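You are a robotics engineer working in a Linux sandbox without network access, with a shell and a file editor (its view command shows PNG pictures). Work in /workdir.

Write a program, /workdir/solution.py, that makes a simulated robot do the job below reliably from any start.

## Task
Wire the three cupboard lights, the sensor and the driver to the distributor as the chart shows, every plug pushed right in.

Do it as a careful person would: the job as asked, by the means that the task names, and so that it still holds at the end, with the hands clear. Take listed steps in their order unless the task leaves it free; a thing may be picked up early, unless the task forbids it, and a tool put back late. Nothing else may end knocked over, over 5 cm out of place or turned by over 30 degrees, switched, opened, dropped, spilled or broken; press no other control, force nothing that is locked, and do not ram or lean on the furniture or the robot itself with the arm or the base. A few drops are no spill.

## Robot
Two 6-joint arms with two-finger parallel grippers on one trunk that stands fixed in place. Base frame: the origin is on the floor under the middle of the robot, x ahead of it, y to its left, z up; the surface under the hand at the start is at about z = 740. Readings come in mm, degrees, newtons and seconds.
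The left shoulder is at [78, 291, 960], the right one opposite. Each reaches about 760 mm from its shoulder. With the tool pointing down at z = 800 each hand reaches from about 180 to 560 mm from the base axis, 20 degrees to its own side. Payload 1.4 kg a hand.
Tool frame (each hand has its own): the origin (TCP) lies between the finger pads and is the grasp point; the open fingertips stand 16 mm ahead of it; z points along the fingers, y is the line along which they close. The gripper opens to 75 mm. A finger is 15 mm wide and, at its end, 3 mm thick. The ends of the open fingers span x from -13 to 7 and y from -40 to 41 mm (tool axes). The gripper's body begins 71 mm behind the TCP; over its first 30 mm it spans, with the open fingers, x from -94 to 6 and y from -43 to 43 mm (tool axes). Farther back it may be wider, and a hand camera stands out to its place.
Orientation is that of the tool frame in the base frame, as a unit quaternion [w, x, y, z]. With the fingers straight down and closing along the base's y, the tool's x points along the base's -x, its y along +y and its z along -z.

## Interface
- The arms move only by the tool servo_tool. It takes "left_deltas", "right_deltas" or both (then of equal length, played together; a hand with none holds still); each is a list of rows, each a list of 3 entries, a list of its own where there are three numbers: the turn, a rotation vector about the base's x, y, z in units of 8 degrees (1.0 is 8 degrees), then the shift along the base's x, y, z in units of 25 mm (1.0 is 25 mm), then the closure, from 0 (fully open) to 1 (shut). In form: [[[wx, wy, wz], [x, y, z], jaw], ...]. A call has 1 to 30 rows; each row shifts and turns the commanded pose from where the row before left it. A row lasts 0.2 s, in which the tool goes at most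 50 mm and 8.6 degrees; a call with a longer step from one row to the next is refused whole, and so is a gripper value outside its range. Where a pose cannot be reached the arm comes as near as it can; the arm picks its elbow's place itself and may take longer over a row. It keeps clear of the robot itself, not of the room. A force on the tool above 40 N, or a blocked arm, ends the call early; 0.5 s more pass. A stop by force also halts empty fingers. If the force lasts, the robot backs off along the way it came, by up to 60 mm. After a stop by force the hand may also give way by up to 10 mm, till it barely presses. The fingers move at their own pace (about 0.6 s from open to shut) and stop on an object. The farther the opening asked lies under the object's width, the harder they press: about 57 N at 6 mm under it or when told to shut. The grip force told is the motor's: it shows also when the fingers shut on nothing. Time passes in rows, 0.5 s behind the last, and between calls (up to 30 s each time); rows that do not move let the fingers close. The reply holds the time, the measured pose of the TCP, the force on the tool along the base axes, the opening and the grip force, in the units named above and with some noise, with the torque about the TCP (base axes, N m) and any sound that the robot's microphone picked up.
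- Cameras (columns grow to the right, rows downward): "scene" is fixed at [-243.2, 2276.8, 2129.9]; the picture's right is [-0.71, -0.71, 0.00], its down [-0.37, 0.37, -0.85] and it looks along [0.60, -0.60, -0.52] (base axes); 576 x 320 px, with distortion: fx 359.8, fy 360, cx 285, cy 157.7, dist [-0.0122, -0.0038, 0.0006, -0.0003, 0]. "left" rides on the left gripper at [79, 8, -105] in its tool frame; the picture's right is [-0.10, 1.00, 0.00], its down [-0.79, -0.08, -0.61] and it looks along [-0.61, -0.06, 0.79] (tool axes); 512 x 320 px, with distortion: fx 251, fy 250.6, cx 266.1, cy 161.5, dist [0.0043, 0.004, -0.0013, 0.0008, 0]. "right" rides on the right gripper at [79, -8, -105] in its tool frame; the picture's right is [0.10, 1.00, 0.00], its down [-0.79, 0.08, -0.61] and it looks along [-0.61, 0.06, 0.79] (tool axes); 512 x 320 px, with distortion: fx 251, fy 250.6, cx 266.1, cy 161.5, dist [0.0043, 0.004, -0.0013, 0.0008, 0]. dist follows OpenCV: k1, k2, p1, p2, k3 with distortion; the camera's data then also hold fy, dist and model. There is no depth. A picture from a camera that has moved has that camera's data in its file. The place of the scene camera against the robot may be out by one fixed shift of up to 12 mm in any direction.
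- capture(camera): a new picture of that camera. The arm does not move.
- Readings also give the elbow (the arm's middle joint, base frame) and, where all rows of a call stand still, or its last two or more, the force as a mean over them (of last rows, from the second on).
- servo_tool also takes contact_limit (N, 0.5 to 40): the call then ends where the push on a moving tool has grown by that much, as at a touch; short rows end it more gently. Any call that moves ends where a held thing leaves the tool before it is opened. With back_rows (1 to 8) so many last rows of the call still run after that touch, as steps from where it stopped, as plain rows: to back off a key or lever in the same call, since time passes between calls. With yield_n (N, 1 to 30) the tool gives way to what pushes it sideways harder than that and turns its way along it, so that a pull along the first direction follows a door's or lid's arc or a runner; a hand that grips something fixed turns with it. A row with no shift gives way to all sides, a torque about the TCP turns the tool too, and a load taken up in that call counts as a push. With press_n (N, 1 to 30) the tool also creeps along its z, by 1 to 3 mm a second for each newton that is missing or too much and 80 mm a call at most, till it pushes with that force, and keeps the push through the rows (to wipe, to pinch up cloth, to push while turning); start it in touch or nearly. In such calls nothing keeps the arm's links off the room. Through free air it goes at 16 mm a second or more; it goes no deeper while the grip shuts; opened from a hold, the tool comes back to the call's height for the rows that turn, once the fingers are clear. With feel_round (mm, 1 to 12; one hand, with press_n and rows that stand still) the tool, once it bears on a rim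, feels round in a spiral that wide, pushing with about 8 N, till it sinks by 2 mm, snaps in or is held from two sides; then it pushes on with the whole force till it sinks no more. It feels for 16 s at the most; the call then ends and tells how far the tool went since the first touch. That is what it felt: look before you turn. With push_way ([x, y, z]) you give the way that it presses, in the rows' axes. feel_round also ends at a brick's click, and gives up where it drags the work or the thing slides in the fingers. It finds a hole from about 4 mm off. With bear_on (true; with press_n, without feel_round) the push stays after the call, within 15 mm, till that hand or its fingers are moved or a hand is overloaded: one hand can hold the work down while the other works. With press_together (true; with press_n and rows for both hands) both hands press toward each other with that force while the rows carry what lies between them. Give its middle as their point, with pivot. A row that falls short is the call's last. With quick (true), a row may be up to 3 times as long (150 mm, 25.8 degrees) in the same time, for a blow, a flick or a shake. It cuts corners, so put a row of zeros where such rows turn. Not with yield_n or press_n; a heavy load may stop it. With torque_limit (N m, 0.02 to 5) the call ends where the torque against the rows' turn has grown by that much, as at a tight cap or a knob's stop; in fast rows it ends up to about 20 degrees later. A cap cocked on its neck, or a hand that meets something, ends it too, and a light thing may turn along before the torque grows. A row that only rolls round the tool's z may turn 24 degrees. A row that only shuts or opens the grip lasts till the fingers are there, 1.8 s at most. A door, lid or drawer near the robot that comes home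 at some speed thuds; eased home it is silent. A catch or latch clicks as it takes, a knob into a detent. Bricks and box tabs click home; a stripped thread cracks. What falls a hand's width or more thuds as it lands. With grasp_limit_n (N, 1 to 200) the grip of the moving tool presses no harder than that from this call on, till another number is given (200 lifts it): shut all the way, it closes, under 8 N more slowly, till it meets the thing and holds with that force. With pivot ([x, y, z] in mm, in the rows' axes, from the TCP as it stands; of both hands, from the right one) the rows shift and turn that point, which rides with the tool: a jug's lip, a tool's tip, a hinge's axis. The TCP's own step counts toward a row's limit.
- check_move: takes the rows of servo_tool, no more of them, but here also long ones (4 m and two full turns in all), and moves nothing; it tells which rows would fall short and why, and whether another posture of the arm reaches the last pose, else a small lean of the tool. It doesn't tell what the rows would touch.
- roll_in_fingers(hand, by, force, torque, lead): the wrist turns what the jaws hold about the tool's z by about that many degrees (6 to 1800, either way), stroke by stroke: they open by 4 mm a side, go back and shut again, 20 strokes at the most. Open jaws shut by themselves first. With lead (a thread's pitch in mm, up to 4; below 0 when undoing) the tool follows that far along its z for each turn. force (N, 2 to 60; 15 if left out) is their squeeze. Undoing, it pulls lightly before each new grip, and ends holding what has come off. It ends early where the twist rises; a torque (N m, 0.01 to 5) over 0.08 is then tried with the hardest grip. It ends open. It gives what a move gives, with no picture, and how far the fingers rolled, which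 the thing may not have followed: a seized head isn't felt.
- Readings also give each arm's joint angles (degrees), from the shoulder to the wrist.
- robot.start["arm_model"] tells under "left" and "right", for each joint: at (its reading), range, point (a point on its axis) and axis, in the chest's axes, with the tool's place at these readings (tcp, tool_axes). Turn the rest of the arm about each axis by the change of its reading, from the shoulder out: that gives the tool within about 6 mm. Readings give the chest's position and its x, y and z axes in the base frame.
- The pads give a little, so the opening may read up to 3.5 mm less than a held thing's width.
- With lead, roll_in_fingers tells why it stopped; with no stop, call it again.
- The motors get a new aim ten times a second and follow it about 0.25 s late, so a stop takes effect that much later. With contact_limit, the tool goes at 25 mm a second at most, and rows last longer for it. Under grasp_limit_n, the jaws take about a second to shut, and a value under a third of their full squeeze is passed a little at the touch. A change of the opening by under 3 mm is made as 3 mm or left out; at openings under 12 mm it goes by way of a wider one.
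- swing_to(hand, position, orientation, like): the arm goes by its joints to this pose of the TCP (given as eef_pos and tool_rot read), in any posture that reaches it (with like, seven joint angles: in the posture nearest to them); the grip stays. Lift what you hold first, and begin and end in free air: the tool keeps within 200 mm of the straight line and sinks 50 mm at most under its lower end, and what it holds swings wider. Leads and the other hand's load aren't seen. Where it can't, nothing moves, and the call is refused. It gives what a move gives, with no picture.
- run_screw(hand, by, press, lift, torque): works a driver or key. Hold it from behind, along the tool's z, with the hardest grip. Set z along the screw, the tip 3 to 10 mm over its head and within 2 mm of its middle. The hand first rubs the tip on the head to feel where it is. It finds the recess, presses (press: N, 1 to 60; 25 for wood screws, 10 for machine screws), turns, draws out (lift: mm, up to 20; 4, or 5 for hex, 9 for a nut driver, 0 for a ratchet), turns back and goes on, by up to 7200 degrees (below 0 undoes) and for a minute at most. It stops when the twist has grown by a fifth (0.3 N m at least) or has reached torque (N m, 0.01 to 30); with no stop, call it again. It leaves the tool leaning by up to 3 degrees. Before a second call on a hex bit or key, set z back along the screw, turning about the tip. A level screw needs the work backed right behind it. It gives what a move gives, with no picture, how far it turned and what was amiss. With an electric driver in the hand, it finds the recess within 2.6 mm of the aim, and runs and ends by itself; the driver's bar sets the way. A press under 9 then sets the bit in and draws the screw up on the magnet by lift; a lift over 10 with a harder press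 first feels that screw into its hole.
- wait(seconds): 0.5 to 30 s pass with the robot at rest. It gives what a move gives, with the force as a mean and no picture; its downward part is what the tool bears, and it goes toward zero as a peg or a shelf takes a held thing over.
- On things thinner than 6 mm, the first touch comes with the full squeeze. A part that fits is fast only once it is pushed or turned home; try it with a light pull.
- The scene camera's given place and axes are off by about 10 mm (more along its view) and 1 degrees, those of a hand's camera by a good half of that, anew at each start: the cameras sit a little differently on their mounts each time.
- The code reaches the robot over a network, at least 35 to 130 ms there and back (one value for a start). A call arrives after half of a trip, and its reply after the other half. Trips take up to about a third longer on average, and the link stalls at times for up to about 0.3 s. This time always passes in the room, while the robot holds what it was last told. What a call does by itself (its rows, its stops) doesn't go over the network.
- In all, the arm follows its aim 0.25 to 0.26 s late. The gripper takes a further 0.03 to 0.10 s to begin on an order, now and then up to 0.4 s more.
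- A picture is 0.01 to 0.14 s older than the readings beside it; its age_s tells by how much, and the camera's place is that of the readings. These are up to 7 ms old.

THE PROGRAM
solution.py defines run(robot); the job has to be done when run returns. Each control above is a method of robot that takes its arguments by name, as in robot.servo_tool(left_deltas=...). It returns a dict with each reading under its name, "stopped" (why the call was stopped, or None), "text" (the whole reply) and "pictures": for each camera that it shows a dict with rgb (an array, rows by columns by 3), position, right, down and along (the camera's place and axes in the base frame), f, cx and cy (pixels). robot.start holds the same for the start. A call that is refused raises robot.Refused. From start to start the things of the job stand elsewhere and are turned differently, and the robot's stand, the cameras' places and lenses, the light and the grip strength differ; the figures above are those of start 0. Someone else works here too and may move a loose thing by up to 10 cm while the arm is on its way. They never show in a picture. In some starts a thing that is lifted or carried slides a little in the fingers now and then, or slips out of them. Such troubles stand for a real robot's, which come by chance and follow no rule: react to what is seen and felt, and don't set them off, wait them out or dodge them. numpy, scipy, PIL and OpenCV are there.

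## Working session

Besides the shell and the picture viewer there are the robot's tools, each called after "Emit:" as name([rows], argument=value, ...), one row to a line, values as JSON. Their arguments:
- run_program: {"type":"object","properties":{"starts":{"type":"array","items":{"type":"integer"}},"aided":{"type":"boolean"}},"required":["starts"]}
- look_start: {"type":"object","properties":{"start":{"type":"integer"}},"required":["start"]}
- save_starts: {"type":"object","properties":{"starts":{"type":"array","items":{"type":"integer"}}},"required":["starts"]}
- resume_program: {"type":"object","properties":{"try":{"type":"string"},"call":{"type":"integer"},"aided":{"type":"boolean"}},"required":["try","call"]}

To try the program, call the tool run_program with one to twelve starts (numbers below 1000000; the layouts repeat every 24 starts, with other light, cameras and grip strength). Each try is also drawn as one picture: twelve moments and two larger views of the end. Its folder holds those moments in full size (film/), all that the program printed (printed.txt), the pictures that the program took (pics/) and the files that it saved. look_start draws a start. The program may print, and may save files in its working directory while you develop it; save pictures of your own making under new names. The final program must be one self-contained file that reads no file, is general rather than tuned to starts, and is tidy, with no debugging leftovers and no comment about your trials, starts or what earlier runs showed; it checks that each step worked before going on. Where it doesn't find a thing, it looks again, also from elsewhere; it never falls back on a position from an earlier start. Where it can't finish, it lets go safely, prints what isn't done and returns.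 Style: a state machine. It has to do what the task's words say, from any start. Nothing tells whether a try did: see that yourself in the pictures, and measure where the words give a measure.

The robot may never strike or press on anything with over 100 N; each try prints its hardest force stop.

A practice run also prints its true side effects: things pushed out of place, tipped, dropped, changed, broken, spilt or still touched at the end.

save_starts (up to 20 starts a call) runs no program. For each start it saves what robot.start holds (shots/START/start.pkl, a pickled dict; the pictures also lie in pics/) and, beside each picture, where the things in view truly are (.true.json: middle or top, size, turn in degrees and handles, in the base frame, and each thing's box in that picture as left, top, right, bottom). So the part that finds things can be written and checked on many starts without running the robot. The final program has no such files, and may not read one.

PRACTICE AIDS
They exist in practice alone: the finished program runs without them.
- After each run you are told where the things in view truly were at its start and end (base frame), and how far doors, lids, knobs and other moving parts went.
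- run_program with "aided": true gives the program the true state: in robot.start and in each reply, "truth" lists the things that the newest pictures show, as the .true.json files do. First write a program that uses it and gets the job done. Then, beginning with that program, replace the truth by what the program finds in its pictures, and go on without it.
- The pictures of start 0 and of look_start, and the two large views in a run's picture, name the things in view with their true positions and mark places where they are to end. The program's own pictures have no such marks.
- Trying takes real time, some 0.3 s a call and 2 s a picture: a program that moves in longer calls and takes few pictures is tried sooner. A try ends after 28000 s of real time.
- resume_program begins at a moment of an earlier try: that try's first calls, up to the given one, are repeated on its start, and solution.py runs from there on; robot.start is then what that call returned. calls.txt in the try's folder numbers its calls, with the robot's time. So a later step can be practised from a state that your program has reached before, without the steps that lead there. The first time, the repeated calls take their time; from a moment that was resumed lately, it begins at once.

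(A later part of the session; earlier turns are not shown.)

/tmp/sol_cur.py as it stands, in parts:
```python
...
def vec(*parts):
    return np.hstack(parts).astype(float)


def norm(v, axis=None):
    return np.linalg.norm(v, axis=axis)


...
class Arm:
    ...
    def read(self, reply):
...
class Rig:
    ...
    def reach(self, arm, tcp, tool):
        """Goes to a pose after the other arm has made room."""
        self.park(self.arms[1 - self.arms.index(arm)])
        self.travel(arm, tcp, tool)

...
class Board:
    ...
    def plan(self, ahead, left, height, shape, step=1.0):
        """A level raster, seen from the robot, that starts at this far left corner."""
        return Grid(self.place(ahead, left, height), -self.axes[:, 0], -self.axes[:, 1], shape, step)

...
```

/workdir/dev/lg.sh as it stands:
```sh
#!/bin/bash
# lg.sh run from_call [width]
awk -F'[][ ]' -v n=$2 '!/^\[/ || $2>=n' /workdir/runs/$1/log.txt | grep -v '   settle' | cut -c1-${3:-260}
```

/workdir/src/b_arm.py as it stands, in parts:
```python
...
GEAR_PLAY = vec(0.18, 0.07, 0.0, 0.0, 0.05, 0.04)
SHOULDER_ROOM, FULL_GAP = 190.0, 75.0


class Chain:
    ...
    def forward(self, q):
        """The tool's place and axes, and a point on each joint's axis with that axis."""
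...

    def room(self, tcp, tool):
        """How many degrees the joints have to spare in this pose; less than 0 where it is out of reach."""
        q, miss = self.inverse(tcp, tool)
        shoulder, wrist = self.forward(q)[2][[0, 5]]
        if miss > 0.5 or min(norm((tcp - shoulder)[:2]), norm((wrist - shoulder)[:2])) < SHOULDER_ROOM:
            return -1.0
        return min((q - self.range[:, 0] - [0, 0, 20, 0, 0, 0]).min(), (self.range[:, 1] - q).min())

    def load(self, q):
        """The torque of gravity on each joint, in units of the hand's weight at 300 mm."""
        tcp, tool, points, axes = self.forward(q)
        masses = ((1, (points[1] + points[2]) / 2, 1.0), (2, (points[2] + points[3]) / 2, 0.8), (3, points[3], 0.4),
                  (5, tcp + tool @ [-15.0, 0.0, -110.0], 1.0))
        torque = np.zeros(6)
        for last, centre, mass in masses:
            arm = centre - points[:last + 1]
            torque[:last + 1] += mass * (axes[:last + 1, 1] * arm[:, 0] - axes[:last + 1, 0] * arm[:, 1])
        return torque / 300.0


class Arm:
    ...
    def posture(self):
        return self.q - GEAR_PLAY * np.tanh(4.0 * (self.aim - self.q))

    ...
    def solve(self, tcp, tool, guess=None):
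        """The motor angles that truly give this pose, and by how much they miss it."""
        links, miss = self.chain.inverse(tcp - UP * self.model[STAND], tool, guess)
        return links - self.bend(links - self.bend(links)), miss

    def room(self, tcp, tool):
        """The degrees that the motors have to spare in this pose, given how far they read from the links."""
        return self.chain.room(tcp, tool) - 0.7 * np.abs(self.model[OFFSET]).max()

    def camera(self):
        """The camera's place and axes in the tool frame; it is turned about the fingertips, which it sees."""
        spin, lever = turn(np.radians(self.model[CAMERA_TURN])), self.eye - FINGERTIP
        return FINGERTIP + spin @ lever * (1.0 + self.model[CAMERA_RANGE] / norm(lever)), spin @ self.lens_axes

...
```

View /workdir/start0/pics/000_left.png

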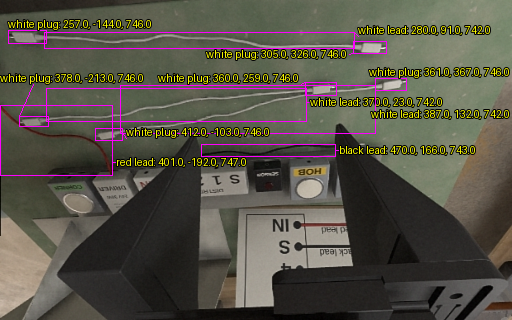

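View /workdir/runs/017_start52/film.png

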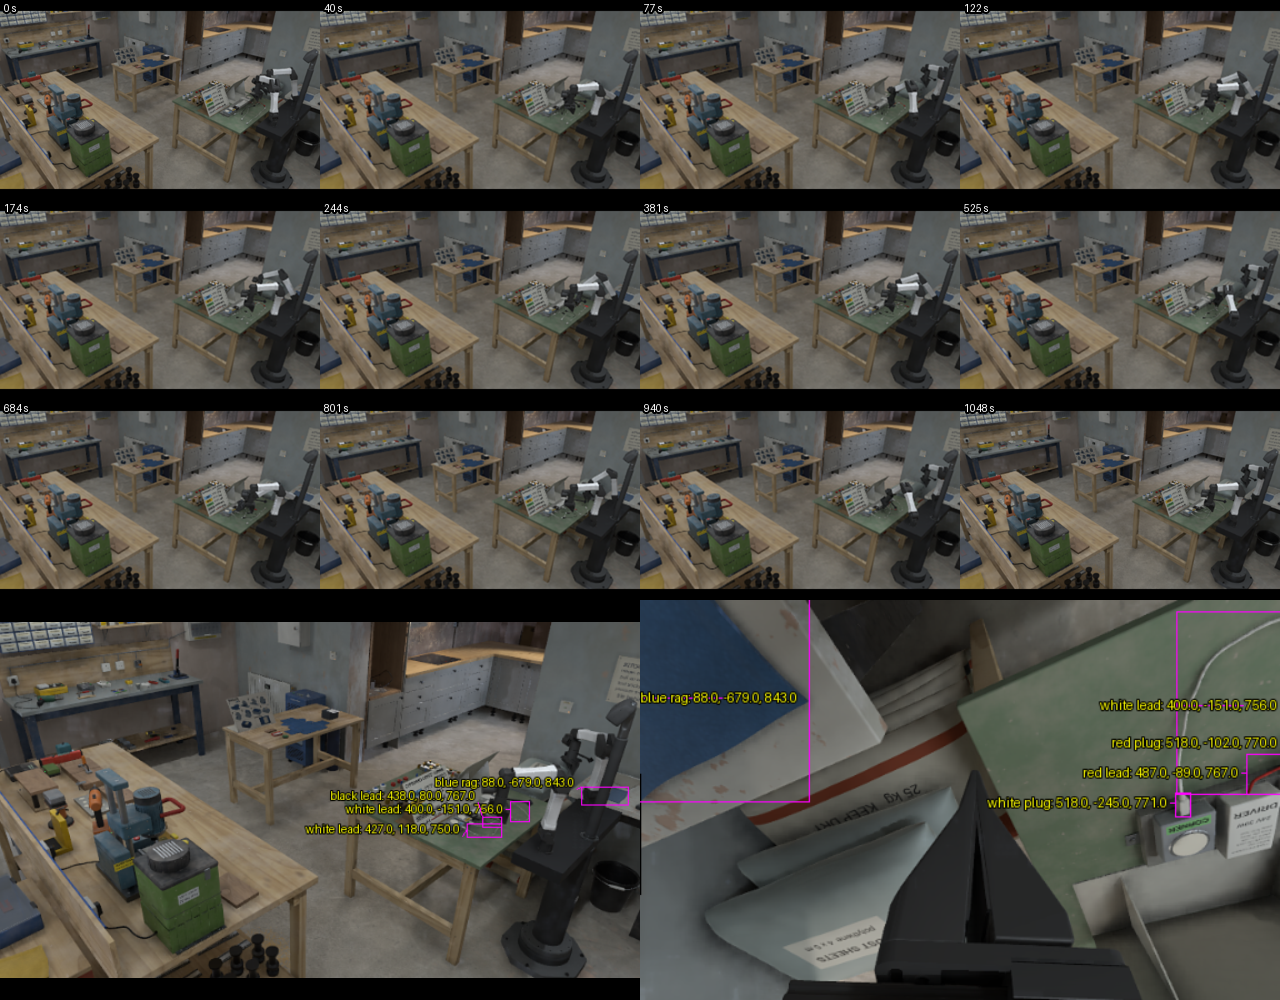

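```bash
cd /workdir && dev/lg.sh 017_start52 0 200 | grep -v -E 'push|fed|eased|digit|lamp|stopped' | head -120; cat dev/ld.py dev/truth.py
```

```text
[0 0s] == SURVEY
[11 13s] tips [[200.6, 160.0], [331.4, 148.2]] [14.32  1.33 -1.  ] [np.float64(0.38), np.float64(0.38)]
[22 26s] tips [[195.2, 130.8], [337.2, 141.0]] [ 0.54 -1.62  3.04] [np.float64(0.38), np.float64(0.38)]
[22 26s] board [525.98 -21.98   0.  ] -0.5 0.78055614
[63 90s] board [527.   -22.41   0.  ] -0.18 [ 1.02 -0.42  0.01 -0.56] 108 107 0.17
[63 90s] board [527.   -22.41   0.  ] -0.18 [-0.    0.    0.   -0.56] 108 107 0.17
[63 90s] board [527.   -22.41   0.  ] -0.18 [ 0.   -0.    0.   -0.56] 108 107 0.17
[63 90s] survey [2148, 1939] 107 [-0.7  -1.19 -0.02  0.28 -1.27  0.55  0.41  0.34  1.61  3.82  0.29 -0.08  0.47  1.68 -0.65] [-0.52 -0.86 -0.26  1.17 -0.06  5.38  0.32  0.3   1.96  3.99 -0.65  0.12 -0
[63 90s] == CHART
[65 94s] chart {297.0: '3', 213.0: '1', -223.0: '4'}
[67 95s] chart {297.0: '3', 213.0: '1', -223.0: '4'}
[67 95s] == SCAN
[84 116s] scan white 6 [([-88.0, -226.0], -98, 1.8, 1.3), ([-215.0, 310.0], 90, 1.7, 1.0), ([-135.0, 275.0], 104, 1.6, 1.1), ([-199.0, -163.0], -90, 1.5, 1.4), ([-27.0, -185.0], -86, 1.2, 0.9), ([-24.
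[84 116s] scan black 2 [([-73.0, 162.0], 115, 1.5, 1.0), ([-79.0, -128.0], -109, 1.3, 1.2)]
[84 116s] scan red 1 [([-166.0, -225.0], 136, 1.5, 1.1)]
[84 116s] == CHOOSE
[84 116s] margin inf [56. 56. 56. 56. 31. 56. 19. 56. 56. 56. 27. 56. 56. 56. 56.]
[84 116s] plan black [ -79. -128.] -109 to 80.0 right cost 3.2 z [-0.17  0.   -0.98] rev  along -3 roll 0.0 goal ([-135.0, 80.0], -29)
[84 116s] == INSPECT
[86 122s] inspect [(array([1.93, 1.98, 0.  ]), -1.5, 1.51, 1.23)]
[86 122s] plan black [ -78. -130.] -111 to 80.0 left cost 3.7 z [ 0.5   0.21 -0.84]   along -3 roll 0.0 goal ([-75.0, 80.0], -1)
[86 122s] == PICK
[94 140s] down [0.58 0.84 2.91] [-2.9  3.3  0.4]
[96 142s] shut [-0.07  1.46 -0.61] [-0.29 -0.25  0.23] 12.7 [ 0.  -0.5  1. ]
[97 144s] == LAY
[101 154s] == SCAN
[118 174s] scan white 6 [([-87.0, -226.0], -98, 1.8, 1.4), ([-215.0, 310.0], 90, 1.8, 1.1), ([-198.0, -163.0], -89, 1.7, 1.4), ([-135.0, 275.0], 102, 1.7, 0.9), ([-28.0, -184.0], -85, 1.2, 0.7), ([-23
[118 174s] scan black 2 [([-81.0, 280.0], 45, 1.1, 0.9), ([-77.0, 79.0], 14, 1.1, 0.4)]
[118 174s] scan red 1 [([-165.0, -226.0], 136, 1.6, 1.0)]
[118 174s] == CHOOSE
[118 174s] margin inf [64. 64. 64. 64. 18. 64. 12. 64. 64. 64. 29. 64. 64. 64. 64.]
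[118 174s] plan black [-81. 280.] 45 to 139.0 left cost 0.5 z [ 0.17  0.   -0.98]   along -3 roll 0.0 goal ([-75.0, 139.0], -5)
[118 174s] == INSPECT
[121 182s] inspect [(array([-0.06, -2.68,  0.  ]), -1.5, 1.51, 1.36)]
[121 182s] plan black [-79. 278.] 44 to 139.0 left cost 0.6 z [ 0.17  0.   -0.98]   along -3 roll 0.0 goal ([-75.0, 139.0], -6)
[121 182s] == PICK
[126 189s] down [ 1.18 -0.56  0.81] [ 0.7 -0.1  1.4]
[128 191s] shut [ 0.58 -0.81 -0.37] [-0.21  0.12 -0.35] 12.1 [ 0.6 -0.9  1.3]
[129 193s] == LAY
[133 201s] == SCAN
[150 221s] scan white 6 [([-215.0, 309.0], 90, 1.9, 1.1), ([-87.0, -226.0], -98, 1.7, 1.3), ([-199.0, -162.0], -89, 1.7, 1.4), ([-135.0, 275.0], 103, 1.6, 1.1), ([-27.0, -184.0], -85, 1.1, 0.8), ([-24
[150 221s] scan black 2 [([-77.0, 141.0], -8, 1.1, 1.5), ([-77.0, 66.0], 28, 1.1, 0.9)]
[150 221s] scan red 1 [([-165.0, -225.0], 136, 1.6, 1.1)]
[150 221s] == CHOOSE
[150 221s] margin inf [68. 68. 68. 68. 16. 68.  9. 68. 68. 68. 29. 68. 68. 68. 68.]
[150 221s] plan white [ -27. -184.] -85 to 48.0 right cost 2.9 z [-0.17  0.   -0.98] rev  along -3 roll 0.0 goal ([-107.0, -184.0], -85)
[150 221s] == INSPECT
[152 227s] inspect [(array([1.28, 2.89, 0.  ]), 0.0, 1.74, 1.1)]
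[152 227s] plan white [ -24. -184.] -85 to 48.0 right cost 2.9 z [-0.17  0.   -0.98] rev  along -3 roll 0.0 goal ([-104.0, -164.0], -85)
[152 227s] == PICK
[157 234s] down [ 0.45 -0.18  2.36] [0.  0.2 1.5]
[160 238s] shut [ 0.06 -1.84 -1.1 ] [-0.1  -0.05  0.05] 12.1 [-2.3 -0.9  0.6]
[161 240s] == LAY
[165 247s] == SCAN
[182 269s] scan white 6 [([-198.0, -163.0], -89, 1.9, 1.6), ([-154.0, -208.0], -115, 1.7, 1.5), ([-215.0, 310.0], 90, 1.6, 1.0), ([-25.0, 232.0], 82, 1.1, 1.0)]
[182 269s] scan black 2 [([-70.0, 9.0], 26, 0.9, 0.9)]
[182 269s] scan red 1 [([-206.0, -234.0], 174, 2.0, 1.1)]
[182 269s] == CHOOSE
[182 269s] margin inf [69. 68. 69. 68. 22. 68.  9. 68. 69. 68. 29. 68. 68. 69. 68.]
[182 269s] plan black [-70.   9.] 26 to 80.0 left cost 1.0 z [ 0.17  0.   -0.98]   along -3 roll 0.0 goal ([-87.0, 80.0], 6)
[182 269s] == INSPECT
[184 274s] inspect []
[184 274s] TROUBLE INSPECT the black plug is not where it was
[184 274s] == RECOVER
[184 274s] == SCAN
[201 294s] scan white 6 [([-198.0, -163.0], -89, 2.0, 1.4), ([-215.0, 309.0], 90, 1.7, 1.2), ([-128.0, -113.0], 112, 1.6, 0.8), ([-138.0, -214.0], -132, 1.1, 1.1), ([-25.0, 233.0], 83, 1.1, 1.1)]
[201 294s] scan black 2 [([-90.0, -105.0], 34, 1.3, 0.1), ([-67.0, -27.0], 92, 1.3, 1.2)]
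[201 294s] scan red 1 [([-206.0, -235.0], 168, 2.3, 1.5)]
[201 294s] == CHOOSE
[201 294s] margin inf [70. 68. 70. 69. 27. 68. 10. 69. 70. 68. 29. 68. 69. 70. 63.]
[201 294s] plan black [-67. -27.] 92 to 139.0 right cost 1.5 z [ 0.5   0.   -0.87]   along -3 roll 0.0 goal ([-75.0, 139.0], -4)
[201 294s] == INSPECT
[203 300s] inspect [(array([ 0.92, -3.03,  0.  ]), -2.5, 1.49, 1.26)]
[203 300s] plan black [-65. -25.] 89 to 139.0 right cost 1.5 z [ 0.5   0.   -0.87]   along -3 roll 0.0 goal ([-75.0, 139.0], 9)
[203 300s] == PICK
[207 308s] down [0.76 1.14 0.28] [-0.1  0.2  2. ]
[208 310s] shut [0.17 0.91 0.06] [ 0.04 -0.04  0.28] 12.1 [0.8 0.2 2.8]
[209 311s] == LAY
[213 321s] == SCAN
[230 342s] scan white 6 [([-85.0, -232.0], -81, 2.1, 1.5), ([-198.0, -163.0], -90, 2.0, 1.3), ([-133.0, -115.0], 116, 1.7, 1.1), ([-215.0, 308.0], 93, 1.7, 1.3), ([-137.0, -215.0], -132, 1.5, 1.0), ([
[230 342s] scan black 2 [([-114.0, -54.0], -28, 1.6, 1.2), ([-77.0, 144.0], 31, 1.3, 0.9)]
[230 342s] scan red 1 [([-206.0, -235.0], 168, 2.3, 1.4)]
[230 342s] == CHOOSE
[230 342s] margin inf [70. 69. 70. 70. 36. 69.  7. 70. 70. 69. 54. 51. 70. 70. 67.]
[230 342s] plan black [-114.  -54.] -28 to 80.0 left cost 1.0 z [ 0.17  0.   -0.98]   along -3 roll 0.0 goal ([-75.0, 80.0], 7)
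[230 342s] == INSPECT
[232 347s] inspect [(array([-1.33, -0.69,  0.  ]), 4.0, 1.74, 1.32)]
[232 347s] plan black [-115.  -54.] -23 to 80.0 left cost 0.8 z [ 0.17  0.   -0.98]   along -3 roll 0.0 goal ([-87.0, 80.0], -3)
[232 347s] == PICK
[237 355s] down [0.19 0.31 0.46] [-3.4  4.   1.8]
[238 356s] shut [-0.21  0.64 -0.16] [ 0.18 -0.09 -0.2 ] 12.1 [ 3.1 -3.2  2.4]
[239 358s] == LAY
[243 366s] == SCAN
[260 386s] scan white 6 [([-198.0, -163.0], -89, 2.0, 1.3), ([-85.0, -232.0], -82, 2.0, 1.4), ([-133.0, -114.0], 116, 1.8, 1.2), ([-137.0, -215.0], -131, 1.7, 1.2), ([-215.0, 310.0], 88, 1.6, 1.1), ([
[260 386s] scan black 2 [([-53.0, 166.0], -11, 1.3, 1.1), ([-91.0, 83.0], -2, 1.3, 0.9)]
[260 386s] scan red 1 [([-206.0, -236.0], 169, 2.3, 1.5)]
[260 386s] == CHOOSE
[260 386s] margin inf [70. 70. 70. 70. 27. 70.  9. 70. 70. 70. 63. 33. 70. 70. 44.]
[260 386s] plan white [-24. 232.] 84 to 297.0 left cost 0.4 z [ 0.5   0.   -0.87]   along -3 roll 0 goal None
[260 386s] == INSPECT
[263 394s] inspect [(array([-1.35, -1.57,  0.  ]), -1.0, 1.62, 1.18)]
[263 394s] plan white [-23. 231.] 84 to 297.0 left cost 0.4 z [ 0.5   0.   -0.87]   along -3 roll 0 goal None
[263 394s] == PICK
[268 402s] down [ 0.41 -0.74  1.12] [ 0.6 -0.6  0.9]
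[270 404s] shut [-0.93  0.45 -0.26] [-0.74  0.19  0.2 ] 12.1 [-2.1  0.2  0.5]
[271 406s] == INSERT
[274 411s] offsets [(213.0, array([ 0.9, -2.3]))]
[280 419s] probe (0.0, 0.0)
[288 431s] == SCAN
[305 452s] scan white 5 [([-199.0, -163.0], -90, 2.0, 1.3), ([-86.0, -233.0], -82, 2.0, 1.5), ([-147.0, -50.0], 134, 1.9, 1.1), ([-215.0, 309.0], 90, 1.7, 1.1), ([-122.0, -104.0], -100, 1.6, 1.3)]
[305 452s] scan black 2 [([-115.0, 97.0], 41, 1.3, 1.3), ([-132.0, 229.0], 51, 1.1, 1.0)]
[305 452s] scan red 1 [([-206.0, -235.0], 168, 2.3, 1.5)]
[305 452s] == CHOOSE
[305 452s] margin 8.932599808829863 [70. 70. 70. 70. 27. 70.  9. 70. 70. 70. 67. 33. 70. 70. 44.]
[305 452s] TROUBLE CHOOSE it is not clear which white plugs share a lead
[305 452s] == RECOVER
[305 452s] == SCAN
[322 473s] scan white 5 [([-215.0, 310.0], 90, 2.0, 1.5), ([-122.0, -104.0], -101, 1.9, 1.6), ([-147.0, -51.0], 136, 1.8, 1.3), ([-86.0, -232.0], -83, 1.8, 1.4), ([-199.0, -163.0], -89, 1.6, 1.4)]
[322 473s] scan black 2 [([-115.0, 96.0], 40, 1.5, 1.1), ([-133.0, 232.0], 46, 1.1, 0.5)]
[322 473s] scan red 1 [([-207.0, -235.0], 166, 1.9, 1.6)]
import sys; sys.path.insert(0,'/workdir/dev')
from rp import *
import time,json
m=module(); globals().update({k:v for k,v in m.__dict__.items() if not k.startswith('_')})
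def load(s):
    D=pickle.load(open(f'/workdir/dev/D{s}.pkl','rb'))
    for v in D['V']: v.log=np.log(v.rgb.astype(np.float32)+10)
    return D['V'],D['board'],D['arms']
def save(ims,cols=1,name='a'):
    ims=[np.clip(np.dstack([i]*3) if i.ndim==2 else i,0,255).astype('u1') for i in ims]
    h=max(i.shape[0] for i in ims)+2; w=max(i.shape[1] for i in ims)+2; M=np.zeros((h*-(-len(ims)//cols),w*cols,3),'u1')
    for k,i in enumerate(ims): M[k//cols*h:k//cols*h+i.shape[0],k%cols*w:k%cols*w+i.shape[1]]=i
    cv2.imwrite(f'/workdir/view/{name}.png',M[:,:,::-1])
def zoom(i,k): return cv2.resize(np.ascontiguousarray(i),None,fx=k,fy=k,interpolation=cv2.INTER_CUBIC)
import json,glob,re
def true_plugs(s):
    T={}
    for f in glob.glob(f'/workdir/shots/{s%24}/pics/*.true.json'):
        for t in json.load(open(f))['things']:
            if 'plug' in t['name']: T[tuple(t['centre'])]=t['name'].split()[0]
    return T
```

```bash
cd /workdir && cat > dev/t17.py <<'EOF'
"""per run: first scan, and scans after each white insertion"""
import sys,re,ast
for run in sys.argv[1:]:
    L=open(f'/workdir/runs/{run}/log.txt').read().splitlines(); print('==',run); last=None; n=0
    for l in L:
        if 'scan white' in l:
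            P=ast.literal_eval(l[l.index('[(') if '[(' in l else -2:]); cur=sorted([(int(p[0][1]),int(p[0][0]),p[1]) for p in P])
            if last is None or pend: print('   ',' '.join(f'({a},{b} h{h})' for b,a,h in cur)); n+=1
            last=cur; pend=False
        if 'scan black' in l and n==1 and not globals().get('b'+run): globals()['b'+run]=1; print('    black',l[l.index('[(') if '[(' in l else -2:])
        if 'scan red' in l and n==1 and not globals().get('r'+run): globals()['r'+run]=1; print('    red',l[l.index('[(') if '[(' in l else -2:])
        if 'plan white' in l: plan=re.sub(r' z \[.*?\]','',l)
        if 'plan ' in l and 'plan white' not in l: plan=None
        if ('== INSERT' in l or '== LAY' in l) and plan and n<5: print('  ',plan[plan.index('plan')+11:]); pend=True
EOF
python3 dev/t17.py 017_start49 017_start53 017_start54 017_start56 017_start57 017_start60 017_start61 016_start26 016_start24 016_start29
```

```text
== 017_start49
    (-216,-177 h-72) (-104,-145 h-92) (-179,-121 h-90) (-129,274 h90) (-44,326 h86) (-170,352 h90)
    black [([-60.0, -105.0], -94, 1.4, 0.9), ([-83.0, 195.0], 92, 1.4, 1.1)]
    red [([-176.0, -255.0], 148, 1.9, 1.5)]
   [-42. 324.] 84 to 297.0 left cost 0.2   along -3 roll 0 goal None
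    (-216,-179 h-72) (-179,-120 h-90) (-101,-92 h-90) (-129,275 h90) (-171,352 h90)
   [-100.  -92.] -90 to -16.0 left cost 0.1   along -3 roll 0 goal None
    (-216,-179 h-72) (-178,-120 h-90) (-130,276 h88) (-170,353 h90)
   [-179. -122.] -92 to 48.0 left cost 0.1   along -3 roll 0 goal None
    (-216,-178 h-76) (-129,279 h90) (-170,361 h79)
   [-169.  360.] 78 to 213.0 left cost 0.2   along -3 roll 0 goal None
    (-217,-178 h-76) (-129,279 h88)
== 017_start53
    (-85,-220 h-90) (-208,-162 h-95) (-143,-84 h-100) (-91,251 h88) (-171,308 h84) (-36,374 h76)
    black [([-42.0, 256.0], 90, 1.3, 0.9), ([-39.0, -45.0], -89, 1.2, 1.0)]
    red [([-154.0, -272.0], 146, 1.9, 1.7)]
   [ -83. -217.] -89 to -16.0 left cost 0.4   along -3 roll 0 goal None
    (-208,-161 h-97) (-143,-84 h-100) (-91,253 h88) (-171,309 h83) (-36,374 h76)
   [-90. 252.] 88 to 297.0 left cost 0.5   along -3 roll 0 goal None
    (-208,-162 h-97) (-143,-84 h-100) (-171,308 h84) (-36,376 h75)
   [-143.  -87.] -98 to 48.0 left cost 0.1   along -3 roll 0 goal None
    (-208,-162 h-97) (-171,309 h84) (-41,403 h82)
   [-40. 403.] 80 to 213.0 left cost 0.2   along -3 roll 0 goal None
    (-208,-162 h-98) (-171,309 h83)
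== 017_start54
    (-128,-184 h-83) (-116,-113 h-93) (-175,-97 h-100) (-210,284 h98) (-38,354 h75) (-116,361 h88)
    black [([-76.0, -140.0], -103, 1.5, 1.2), ([-16.0, 155.0], -114, 0.8, 0.1)]
    red [([-131.0, -283.0], 150, 1.9, 1.7)]
   [-115.  383.] 120 to 297.0 left cost 1.0   along -3 roll 0 goal None
    (-128,-184 h-83) (-175,-98 h-100) (-62,67 h26) (-210,284 h99) (-38,355 h76)
   [-62.  67.] 28 to -16.0 left cost 0.1   along -3 roll 0 goal None
    (-128,-184 h-83) (-176,-97 h-100) (-210,283 h99) (-38,355 h76)
   [-176.  -97.] -100 to 48.0 left cost 0.1   along -3 roll 0 goal None
    (-127,-184 h-81) (-210,284 h99) (-31,364 h90)
   [-43. 348.] 49 to 213.0 left cost 0.2   along -3 roll 0 goal None
    (-127,-184 h-82) (-213,279 h84)
== 017_start56
    (-99,-216 h-100) (-94,-120 h-80) (-167,-101 h-84) (-171,347 h101) (-217,370 h96)
    black [([-65.0, 306.0], 97, 1.4, 0.9), ([-20.0, 8.0], -85, 1.1, 1.0)]
    red [([-166.0, -226.0], 136, 1.7, 1.1)]
   [ -93. -121.] -78 to -16.0 left cost 0.1   along -3 roll 0 goal None
    (-100,-217 h-98) (-166,-101 h-82) (-217,370 h96) (-176,384 h99)
   [-176.  383.] 98 to 297.0 left cost 0.2   along -3 roll 0 goal None
    (-99,-217 h-98) (-167,-102 h-84) (-217,370 h96)
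   [-217.  370.] 96 to 213.0 left cost 0.3   along -3 roll 0 goal None
    (-99,-216 h-97) (-163,-127 h-80)
   [-162. -129.] -80 to 48.0 left cost 0.1   along -3 roll 0 goal None
    (-99,-216 h-98)
== 017_start57
    (-211,-237 h-100) (-145,-79 h-75) (-125,-54 h-103) (-110,224 h79) (-189,388 h92) (-15,404 h76)
    black [([-38.0, 264.0], 92, 1.2, 0.7), ([-32.0, -34.0], -86, 0.9, 0.8)]
    red [([-149.0, -219.0], 131, 1.3, 1.5)]
   [-14. 402.] 75 to 297.0 left cost 0.2   along -3 roll 0 goal None
    (-211,-237 h-100) (-144,-80 h-76) (-124,-55 h-105) (-111,224 h78) (-189,387 h92)
   [-123.  -58.] -105 to -16.0 left cost 0.5   along -3 roll 0 goal None
    (-211,-238 h-98) (-145,-79 h-76) (-118,226 h86) (-189,388 h92)
   [-189.  387.] 94 to 213.0 left cost 0.3   along -3 roll 0 goal None
    (-210,-237 h-100) (-145,-99 h-71) (-118,225 h84)
   [-142.  -98.] -72 to 48.0 left cost 0.1   along -3 roll 0 goal None
    (-211,-237 h-100) (-118,225 h88)
== 017_start60
    (-207,-159 h-98) (-83,-95 h-94) (-166,-64 h-94) (-149,304 h88) (-80,375 h86) (-172,406 h86)
    black [([-42.0, 225.0], 94, 1.3, 1.1), ([-17.0, -72.0], -80, 1.0, 0.3)]
    red [([-123.0, -256.0], 135, 2.3, 1.2)]
   [ -80. -100.] -94 to -16.0 left cost 0.1   along -3 roll 0 goal None
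    (-207,-159 h-97) (-166,-64 h-94) (-149,306 h82) (-78,386 h86) (-172,406 h84)
   [-77. 385.] 86 to 297.0 left cost 0.2   along -3 roll 0 goal None
    (-208,-160 h-98) (-166,-65 h-94) (-149,306 h82) (-171,406 h84)
   [-172.  406.] 86 to 213.0 left cost 0.2   along -3 roll 0 goal None
    (-208,-161 h-97) (-165,-86 h-105) (-149,305 h82)
   [-164.  -89.] -107 to 48.0 left cost 0.1   along -3 roll 0 goal None
    (-208,-161 h-97) (-149,305 h84)
== 017_start61
    (-28,-225 h-96) (-205,-135 h-93) (-142,-68 h-105) (-17,248 h88) (-196,340 h88) (-29,391 h75)
    black [([-40.0, 253.0], 89, 1.3, 1.1), ([-32.0, -46.0], -88, 1.2, 0.8)]
    red [([-158.0, -269.0], 138, 1.8, 1.6)]
   [ -25. -222.] -90 to -16.0 right cost 1.8   along -7 roll 0 goal None
    (-206,-135 h-94) (-143,-68 h-105) (-19,248 h88) (-196,339 h88) (-27,389 h72)
   [-16. 250.] 88 to 297.0 left cost 12.8  wedge along -7 roll 0.0 goal ([-76.0, 310.0], 88)
   [-76. 285.] 96 to 297.0 left cost 0.5   along -3 roll 0 goal None
    (-205,-135 h-93) (-143,-69 h-105) (-196,339 h88) (-28,391 h76)
   [-27. 389.] 75 to 213.0 left cost 0.2   along -3 roll 0 goal None
    (-206,-135 h-93) (-144,-69 h-107) (-196,339 h88)
   [-143.  -69.] -105 to 48.0 left cost 0.1   along -3 roll 0 goal None
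    (-205,-135 h-92) (-196,339 h88)
== 016_start26
    (-123,-131 h-88) (-175,-64 h-101) (-110,-59 h-101) (-141,337 h96) (-91,397 h82) (-27,406 h80)
    black [([-93.0, 240.0], 116, 1.7), ([-18.0, -44.0], -89, 0.8)]
    red [([-135.0, -227.0], 152, 1.6)]
   [-24.37 407.97] 80 to 297.0 left cost 0.2 rev False wedge False roll 0 goal None
    (-123,-133 h-89) (-175,-65 h-100) (-108,-56 h-107) (-142,338 h96) (-91,399 h84)
   [-105.86  -57.29] -107 to -16.0 left cost 0.3 rev False wedge False roll 0 goal None
    (-124,-134 h-90) (-175,-65 h-100) (-141,337 h96) (-91,398 h82)
   [-89.63 397.1 ] 82 to 213.0 left cost 0.2 rev False wedge False roll 0 goal None
    (-123,-134 h-90) (-177,-104 h-54) (-142,338 h97)
   [-176.35 -105.66] -53 to 48.0 left cost 0.2 rev False wedge False roll 0 goal None
    (-124,-134 h-92) (-142,338 h96)
== 016_start24
    (-104,-242 h-90) (-225,-172 h-98) (-71,-131 h-86) (-123,234 h92) (-176,300 h84) (-122,342 h95)
    black [([-18.0, 290.0], 94, 1.2), ([-18.0, -13.0], -97, 1.1)]
    red [([-189.0, -251.0], 140, 2.4)]
   [-121.07  341.11] 96 to 297.0 left cost 0.3 rev False wedge False roll 0 goal None
    (-104,-243 h-90) (-224,-173 h-98) (-78,-89 h-79) (-117,233 h86) (-177,300 h84)
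   [-79.1  -87.93] -78 to -16.0 left cost 0.1 rev False wedge False roll 0 goal None
    (-104,-243 h-90) (-225,-173 h-97) (-117,233 h86) (-176,300 h83)
   [-176.35  300.74] 84 to 213.0 left cost 0.3 rev False wedge False roll 0 goal None
    (-104,-243 h-89) (-221,-153 h-97) (-117,234 h89)
   [-222.96 -154.53] -95 to 48.0 left cost 0.1 rev False wedge False roll 0 goal None
    (-104,-243 h-90) (-117,233 h86)
== 016_start29
    (-85,-220 h-90) (-208,-162 h-96) (-143,-84 h-100) (-92,252 h90) (-172,309 h84) (-36,375 h79)
    black [([-43.0, 257.0], 93, 1.5), ([-39.0, -43.0], -93, 1.3)]
    red [([-152.0, -273.0], 143, 2.3)]
   [-34.62 375.54] 78 to 297.0 left cost 0.2 rev False wedge False roll 0 goal None
    (-86,-222 h-92) (-209,-162 h-96) (-146,-94 h-105) (-96,246 h79) (-172,309 h84)
   [-145.53  -95.53] -104 to -16.0 left cost 0.1 rev False wedge False roll 0 goal None
    (-86,-222 h-92) (-208,-162 h-96) (-101,238 h72) (-172,310 h83)
   [-170.5   309.94] 83 to 213.0 left cost 0.2 rev False wedge False roll 0 goal None
    (-86,-223 h-92) (-207,-157 h-94) (-101,237 h72)
   [-206.99 -158.5 ] -94 to 48.0 left cost 0.1 rev False wedge False roll 0 goal None
    (-86,-223 h-92) (-101,237 h72)
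```

```bash
cd /workdir && python3 - <<'EOF'
import re
p='src/b_arm.py'; s=open(p).read()
a=s.index('    def room(self, tcp, tool):\n        """How many degrees the joints'); b=s.index('    def load(self, q):')
s=s[:a]+s[b:]
a=s.index('    def room(self, tcp, tool):'); b=s.index('    def camera(self):')
s=s[:a]+'''    def evasion(self, q):
        """The shortest shift that takes the camera off the robot's own platform in this posture."""
        tcp, tool = self.chain.forward(q)[:2]
        ahead, _, up = np.maximum(PLATFORM - tcp - tool @ self.told_eye, 0.0)
        return vec(ahead, 0, 0) if ahead < up else vec(0, 0, up)

    def strain(self, tcp, tool):
        """A cost for a pose that grows near the joints' ends and as the arm stretches; infinite out of reach."""
        q, miss = self.solve(tcp, tool)
        spare = min((q - self.chain.range[:, 0]).min(), (self.chain.range[:, 1] - q).min(), q[2] - STRAIGHT_ELBOW)
        if miss > 0.5 or spare < 2.0 or self.evasion(q).any():
            return math.inf
        shoulder, wrist = self.chain.forward(q)[2][[0, 5]]
        if min(norm((tcp - shoulder)[:2]), norm((wrist - shoulder)[:2])) < SHOULDER_ROOM:
            return math.inf
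        return 5.0 / spare + max(STRAIGHT_ELBOW + 40.0 - q[2], 0.0) / 20.0

'''+s[b:]
s=s.replace("SHOULDER_ROOM, FULL_GAP = 190.0, 75.0\n","SHOULDER_ROOM, STRAIGHT_ELBOW, FULL_GAP = 190.0, 20.0, 75.0\nPLATFORM = vec(215.0, 0.0, 885.0)  # the camera has to stay ahead of this edge or above it\n")
open(p,'w').write(s)
EOF
python3 - <<'EOF'
import pickle,numpy as np
s,c=pickle.load(open('/workdir/runs/017_start52/calls.pkl','rb'))
print(np.array(s['arm_model']['left']['range']), np.array(s['arm_model']['right']['range']))
EOF
grep -n "contact_limit" -r dev/*.py | head; for r in runs/01[0-4]*; do grep -h -i -m3 "contact\|touch" $r/log.txt $r/printed.txt 2>/dev/null | cut -c1-300; done | head
```

```text
[[-148.  173.]
 [ -88.  118.]
 [   0.    0.]
 [   2.  175.]
 [ -88.   88.]
 [   2.  178.]
 [-118.  118.]] [[-148.  173.]
 [ -88.  118.]
 [   0.    0.]
 [   2.  175.]
 [ -88.   88.]
 [   2.  178.]
 [-118.  118.]]
dev/exp4.py:24:    move(l,[260,480,730],tool_axes(0,0),'touch',n=20,contact_limit=8,jaw=1.)
dev/exp6.py:20:    rig.follow(arm, rig.path(arm, [(tcp - 1.0 * UP, tool)], 4), contact_limit=6); say('down')
dev/exp6a.py:20:    rig.follow(arm, rig.path(arm, [(tcp - 1.0 * UP, tool)], 4), contact_limit=6); say('down')
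[120 200s] feel tcp [-26.9 295.8 788.9] cmd-read [-15.3   0.   -5. ] F [ 0.7  0.  -2.7] gap 12.0 57.0 | ['the left tool went since the first touch: [3.4, -0.2, 4.7]', 'stopped in row 3 (left hand): it sank and bears again, or is held from two sides; the commanded pose is now the measured one']
[114 181s] touch tip [-15.3 289.1 752.3] F [-3.5 -0.7  0.8] gap 22.0 lag [-0.2  0.8 -0.8  0.5 -0.6 -0.4]
```

```bash
cd /workdir && cat dev/t12.py dev/t16.py dev/pu.py dev/t10.py dev/rp.py; python3 dev/t12.py 017_start49 017_start53 017_start57 017_start61 | cut -c1-420 | head -40
```

```text
import sys, pickle, numpy as np
np.set_printoptions(precision=1, suppress=True, linewidth=200)
for run in sys.argv[1:]:
    start, calls = pickle.load(open(f"runs/{run}/calls.pkl", "rb"))
    for i, (n, k, c) in enumerate(calls, 1):
        if isinstance(c, str): print(run, i, "REFUSED", c[:200]); continue
        if "out of reach" in c["text"] or c.get("stopped"):
            h = "left" if "left_deltas" in k else "right"
            t = c["text"]; j = t.find("out of reach")
            print(run, i, h, len(k[h + "_deltas"]), "rows |", t[max(0, j - 150):j + 250].replace("\n", " ") if j >= 0 else c["stopped"][:100], np.array(calls[i-2][2].get(h + "_joint angles", [0])), np.array(c[h + "_joint angles"]))
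exec(open('/workdir/dev/lr.py').read())
R=Run(sys.argv[1]); a,b=int(sys.argv[2]),int(sys.argv[3])
for i in range(a,b+1):
    n,k,c=R.calls[i-1]
    if n!='servo_tool': continue
    h='left' if 'left_deltas' in k else 'right'; arm=R.arms[HANDS.index(h)]; arm.read(c); arm.aim=arm.q
    rows=k[h+'_deltas']; print(i,len(rows),'cmd',(25*np.sum([r[1] for r in rows],0)).round(1),(8*np.sum([r[0] for r in rows],0)).round(1),'tcp',R.board.local(arm.true_pose()[0]).round(1),'F',arm.force)
"""pu.py runs... : one line a probe"""
import sys,re,numpy as np
def arr(t): return [np.array(list(map(float,x.split()))) for x in re.findall(r'\[([-\d. e]+)\]',t)]
for r in sys.argv[1:]:
    plan=''; n=0
    for l in open(f'/workdir/runs/{r}/log.txt'):
        if not l.startswith('['): continue
        k,t=l[1:].split()[0],l.split('] ',1)[1]
        if t.startswith('plan '): plan=' '.join(t.split()[:2])+' '+' '.join(t.split(' to ')[1].split()[:2])+' roll'+t.split('roll')[1].split()[0]; n=0
        if t.startswith('shut'): shut=arr(t)[0]
        if t.startswith('   settle'): se=t.split()[1]+t.split(None,2)[2].strip()
        if t.startswith('probe'):
            n+=1
            if n==1: print(r[-2:],plan,'shut',shut.round(1))
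            line=f'  {k} {t.split(")")[0][6:]}) s{se.split("[")[0]}'
        if t.startswith('  fed'): line+=' fed '+' '.join(f'{x:.1f}' for x in arr(t)[0])+' |'
        if t.startswith('  push'): a=arr(t); line+=f' {float(t.split()[1]):.0f}:{a[0][0]:.1f},{a[0][1]:.0f},{a[0][2]:.0f}'+('SNAP' if 'snap' in t else '')
        if 'stopped:' in t and n: line+=' !'+('blk' if 'blocked' in t else '40N')
        if t.startswith('  eased') and n<=int(__import__('os').environ.get('N',3)): print(line,'| '+' '.join(f'{x:.1f}' for x in arr(t)[0]))
exec(open('/workdir/dev/lr.py').read())
R=Run(sys.argv[1]); b=R.board
socks=[(297,WHITE),(213,WHITE),(139,BLACK),(80,BLACK),(48,WHITE),(16,WHITE),(-16,WHITE),(-48,WHITE),(-80,RED),(-223,WHITE)]
for g in R.states('SCAN')[::2]+R.states('VERIFY'):
    V=[R.view(k) for k in g]; S=Scan(V,b); line=f'{g[0]:5d}'
    for left,col in socks:
        p=seat(b,col,left); W=S.witnesses(col,p.place(-15.0))
        t=sum(w*tail_fit(v,im,p) for w,v,im in W)/(1e-30+sum(w[0] for w in W))
        holes=sum(len(b.sightings(v,[left],3.0)) for v in V)
        line+=f' |{t:5.2f} {S.fits(col,p.centre[None],p.axes[None],1.5)[0]:4.1f} h{holes}'
    print(line)
save([zoom(v.rgb[::-1,::-1],1.2) for v in V],2,'b')
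"""replay helpers: load(run) -> fake robot; module(run or None) -> namespace"""
import pickle,glob,sys,os,cv2,numpy as np
sys.path.insert(0,'/workdir/dev')
np.set_printoptions(precision=2,suppress=True,linewidth=220)
class End(BaseException): pass
class Fake:
    class Refused(Exception): pass
    def __init__(s,run,limit=None):
        s.start,s.calls=pickle.load(open(f'{run}/calls.pkl','rb')); s.i=0; s.limit=limit or len(s.calls); s.run=run
        s.pics=sorted([f for f in glob.glob(f'{run}/pics/*.png') if not os.path.basename(f).startswith('000_')],key=lambda f:int(os.path.basename(f).split('_')[0])); s.k=0
    def __getattr__(s,n):
        def f(**k):
            if s.i>=s.limit: raise End()
            name,kw,r=s.calls[s.i]
            if name!=n or set(kw)!=set(k): print('diverged at',s.i,name,n); raise End()
            s.i+=1
            if isinstance(r,str): raise s.Refused(r)
            r=dict(r); r['pictures']={h:dict(p) for h,p in r['pictures'].items()}
            for h,p in r['pictures'].items():
                assert h in s.pics[s.k],(h,s.pics[s.k]); p['rgb']=cv2.imread(s.pics[s.k])[:,:,::-1].copy(); s.k+=1
            return r
        return f
def module(run=None,extra=None):
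    import build,types
    m=types.ModuleType('sol'); sys.modules['sol']=m
    src=open(f'{run}/solution.py').read() if run else build.source(extra if extra else '/workdir/dev/norun.py')
    open('/tmp/sol_cur.py','w').write(src)
    exec(compile(src,'/tmp/sol_cur.py','exec'),m.__dict__); return m
017_start49 316 left 8 rows | stopped in row 8 (left hand): the arm was blocked; the commanded pose is now the measured one [ 10.1  26.2   0.  124.4  -3.2  96.    9.3] [ 10.1  26.9   0.  123.7  -2.9  95.7   9.4]
017_start49 341 left 5 rows | left_finger_gap: 22.0 left_grasp_force: 0.0 left_joint angles: [69.3, 63.1, 0.0, 47.1, 42.4, 109.8, 36.5] left_elbow: [149.9, 60.9, 1078.9] left hand out of reach, approached as far as the arm can: row 2 (row 2: the arm would meet the robot's body; short by 4.0 mm and 0.0 degrees) right_eef_pos: [229.9, -432.7, 996.1] right_tool_rot: [-0.003, 0.26, 0.966, 0.005] right_ft_force: [-1.4, 2.
017_start49 439 right 5 rows | finger_gap: 22.0 right_grasp_force: 0.1 right_joint angles: [45.3, 5.7, 0.0, 139.5, 35.8, 119.4, 90.7] right_elbow: [92.0, -267.0, 1222.9] right hand out of reach, approached as far as the arm can: row 2 (row 2: the arm would meet the robot's body; short by 11.0 mm and 0.0 degrees) right joints allow a turn about the tool's z of: [20.0, -150.0] chest position: [-0.0, 0.1, 960.1] chest a
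017_start49 463 right 5 rows | finger_gap: 22.0 right_grasp_force: 0.0 right_joint angles: [46.4, 5.5, 0.0, 139.5, 36.2, 119.7, 92.1] right_elbow: [90.9, -267.1, 1223.2] right hand out of reach, approached as far as the arm can: row 2 (row 2: the arm would meet the robot's body; short by 11.0 mm and 0.0 degrees) right joints allow a turn about the tool's z of: [20.0, -150.0] chest position: [-0.0, 0.1, 960.1] chest a
017_start49 487 right 5 rows | finger_gap: 22.0 right_grasp_force: 0.1 right_joint angles: [44.0, 5.9, 0.0, 139.5, 35.4, 119.6, 90.8] right_elbow: [94.1, -266.7, 1223.0] right hand out of reach, approached as far as the arm can: row 2 (row 2: the arm would meet the robot's body; short by 13.0 mm and 0.0 degrees) right joints allow a turn about the tool's z of: [20.0, 0.0] chest position: [-0.0, 0.1, 960.1] chest axes
017_start49 511 right 5 rows | finger_gap: 22.0 right_grasp_force: 0.1 right_joint angles: [45.3, 5.4, 0.0, 139.8, 35.3, 119.7, 90.7] right_elbow: [92.1, -268.1, 1222.7] right hand out of reach, approached as far as the arm can: row 2 (row 2: the arm would meet the robot's body; short by 10.0 mm and 0.0 degrees) right joints allow a turn about the tool's z of: [20.0, -150.0] chest position: [-0.0, 0.1, 960.1] chest a
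017_start49 535 right 5 rows | finger_gap: 22.0 right_grasp_force: 0.1 right_joint angles: [46.4, 5.7, 0.0, 139.2, 36.2, 119.6, 91.9] right_elbow: [91.9, -266.0, 1223.1] right hand out of reach, approached as far as the arm can: row 2 (row 2: the arm would meet the robot's body; short by 12.0 mm and 0.0 degrees) right joints allow a turn about the tool's z of: [20.0, -150.0] chest position: [-0.0, 0.1, 960.1] chest a
017_start53 470 right 5 rows | ger_gap: 22.0 right_grasp_force: 0.0 right_joint angles: [43.3, 10.4, 0.0, 137.4, 37.3, 119.2, 101.9] right_elbow: [109.2, -253.9, 1220.0] right hand out of reach, approached as far as the arm can: row 3 (row 3: the arm would meet the robot's body; short by 15.0 mm and 0.0 degrees) right joints allow a turn about the tool's z of: [10.0, 0.0] chest position: [0.0, -0.1, 960.0] chest axes
017_start53 495 right 5 rows | ger_gap: 22.0 right_grasp_force: 0.0 right_joint angles: [43.6, 10.7, 0.0, 137.1, 37.9, 118.8, 103.4] right_elbow: [110.0, -252.0, 1219.0] right hand out of reach, approached as far as the arm can: row 3 (row 3: the arm would meet the robot's body; short by 12.0 mm and 0.0 degrees) right joints allow a turn about the tool's z of: [10.0, 0.0] chest position: [0.0, -0.1, 960.0] chest axes
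017_start53 564 left 5 rows | left_finger_gap: 22.0 left_grasp_force: 0.0 left_joint angles: [38.0, 5.7, 0.0, 141.7, 17.2, 116.6, 50.1] left_elbow: [96.9, 270.8, 1223.0] left hand out of reach, approached as far as the arm can: row 2 (row 2: the arm would meet the robot's body; short by 9.0 mm and 0.0 degrees) right_eef_pos: [238.1, -426.9, 1000.5] right_tool_rot: [0.005, 0.255, 0.967, -0.003] right_ft_force: [-1.6, 
017_start53 588 left 5 rows | left_finger_gap: 22.0 left_grasp_force: 0.1 left_joint angles: [38.6, 5.2, 0.0, 141.8, 17.7, 115.9, 48.2] left_elbow: [94.1, 273.1, 1222.8] left hand out of reach, approached as far as the arm can: row 2 (row 2: the arm would meet the robot's body; short by 9.0 mm and 0.0 degrees) right_eef_pos: [239.7, -426.8, 1000.8] right_tool_rot: [0.009, 0.255, 0.967, -0.004] right_ft_force: [0.3, 0
017_start53 612 left 5 rows | eft_finger_gap: 22.0 left_grasp_force: 0.0 left_joint angles: [36.5, 6.9, 0.0, 141.4, 15.1, 115.2, 45.8] left_elbow: [101.9, 268.9, 1222.0] left hand out of reach, approached as far as the arm can: row 2 (row 2: the arm would meet the robot's body; short by 4.0 mm and 0.0 degrees) right_eef_pos: [241.5, -426.1, 1000.9] right_tool_rot: [0.009, 0.252, 0.968, 0.005] right_ft_force: [0.5, 0.
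017_start57 362 right 6 rows | er_gap: 12.2 right_grasp_force: 59.8 right_joint angles: [23.6, 19.2, 0.0, 139.8, 18.6, 97.7, -117.6] right_elbow: [157.9, -257.1, 1209.1] right hand out of reach, approached as far as the arm can: row 4 (row 4: joint 6 at its end (1 is at the shoulder); short by 8.0 mm and 0.0 degrees) right joints allow a turn about the tool's z of: [250.0, 0.0] chest position: [-0.0, -0.0, 960.0] che
017_start57 459 right 16 rows | stopped in row 13 (right hand): the force on the tool passed its limit at 40 N (the readings are fro [ 53.6  60.    0.   61.1  32.6  71.  -34.4] [ 46.9  34.2   0.  102.9  -3.9  83.6  12.2]
017_start57 467 right 12 rows | stopped in row 7 (right hand): the force on the tool passed its limit at 42 N (the readings are from [49.3 43.9  0.  87.3 20.9 95.8  8.1] [42.9 37.4  0.  91.8 14.1 78.8  8.5]
017_start57 468 right 12 rows | stopped in row 5 (right hand): the force on the tool passed its limit at 45 N (the readings are from [42.9 37.4  0.  91.8 14.1 78.8  8.5] [41.2 35.8  0.  97.1  6.6 75.1 12.3]
017_start57 469 right 12 rows | stopped in row 5 (right hand): the force on the tool passed its limit at 46 N (the readings are from [41.2 35.8  0.  97.1  6.6 75.1 12.3] [ 41.1  34.5   0.  101.    1.7  74.1  15.4]
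017_start57 470 right 17 rows | stopped in row 4 (right hand): the force on the tool passed its limit at 47 N (the readings are from [ 41.1  34.5   0.  101.    1.7  74.1  15.4] [ 42.6  31.8   0.  107.1  -5.   75.9  18.7]
017_start61 397 left 3 rows | stopped in row 3 (left hand): the arm was blocked; the commanded pose is now the measured one [ -3.1  29.1   0.  119.7   4.3  89.8  -4.7] [ -3.   29.    0.  119.8   4.6  89.8  -4.6]
017_start61 561 right 5 rows | nger_gap: 22.1 right_grasp_force: 0.0 right_joint angles: [46.6, 15.4, 0.0, 131.1, 37.9, 118.9, 99.5] right_elbow: [122.1, -235.1, 1215.1] right hand out of reach, approached as far as the arm can: row 3 (row 3: the arm would meet the robot's body; short by 14.0 mm and 0.0 degrees) right joints allow a turn about the tool's z of: [10.0, 0.0] chest position: [-0.0, 0.0, 959.8] chest axes
```

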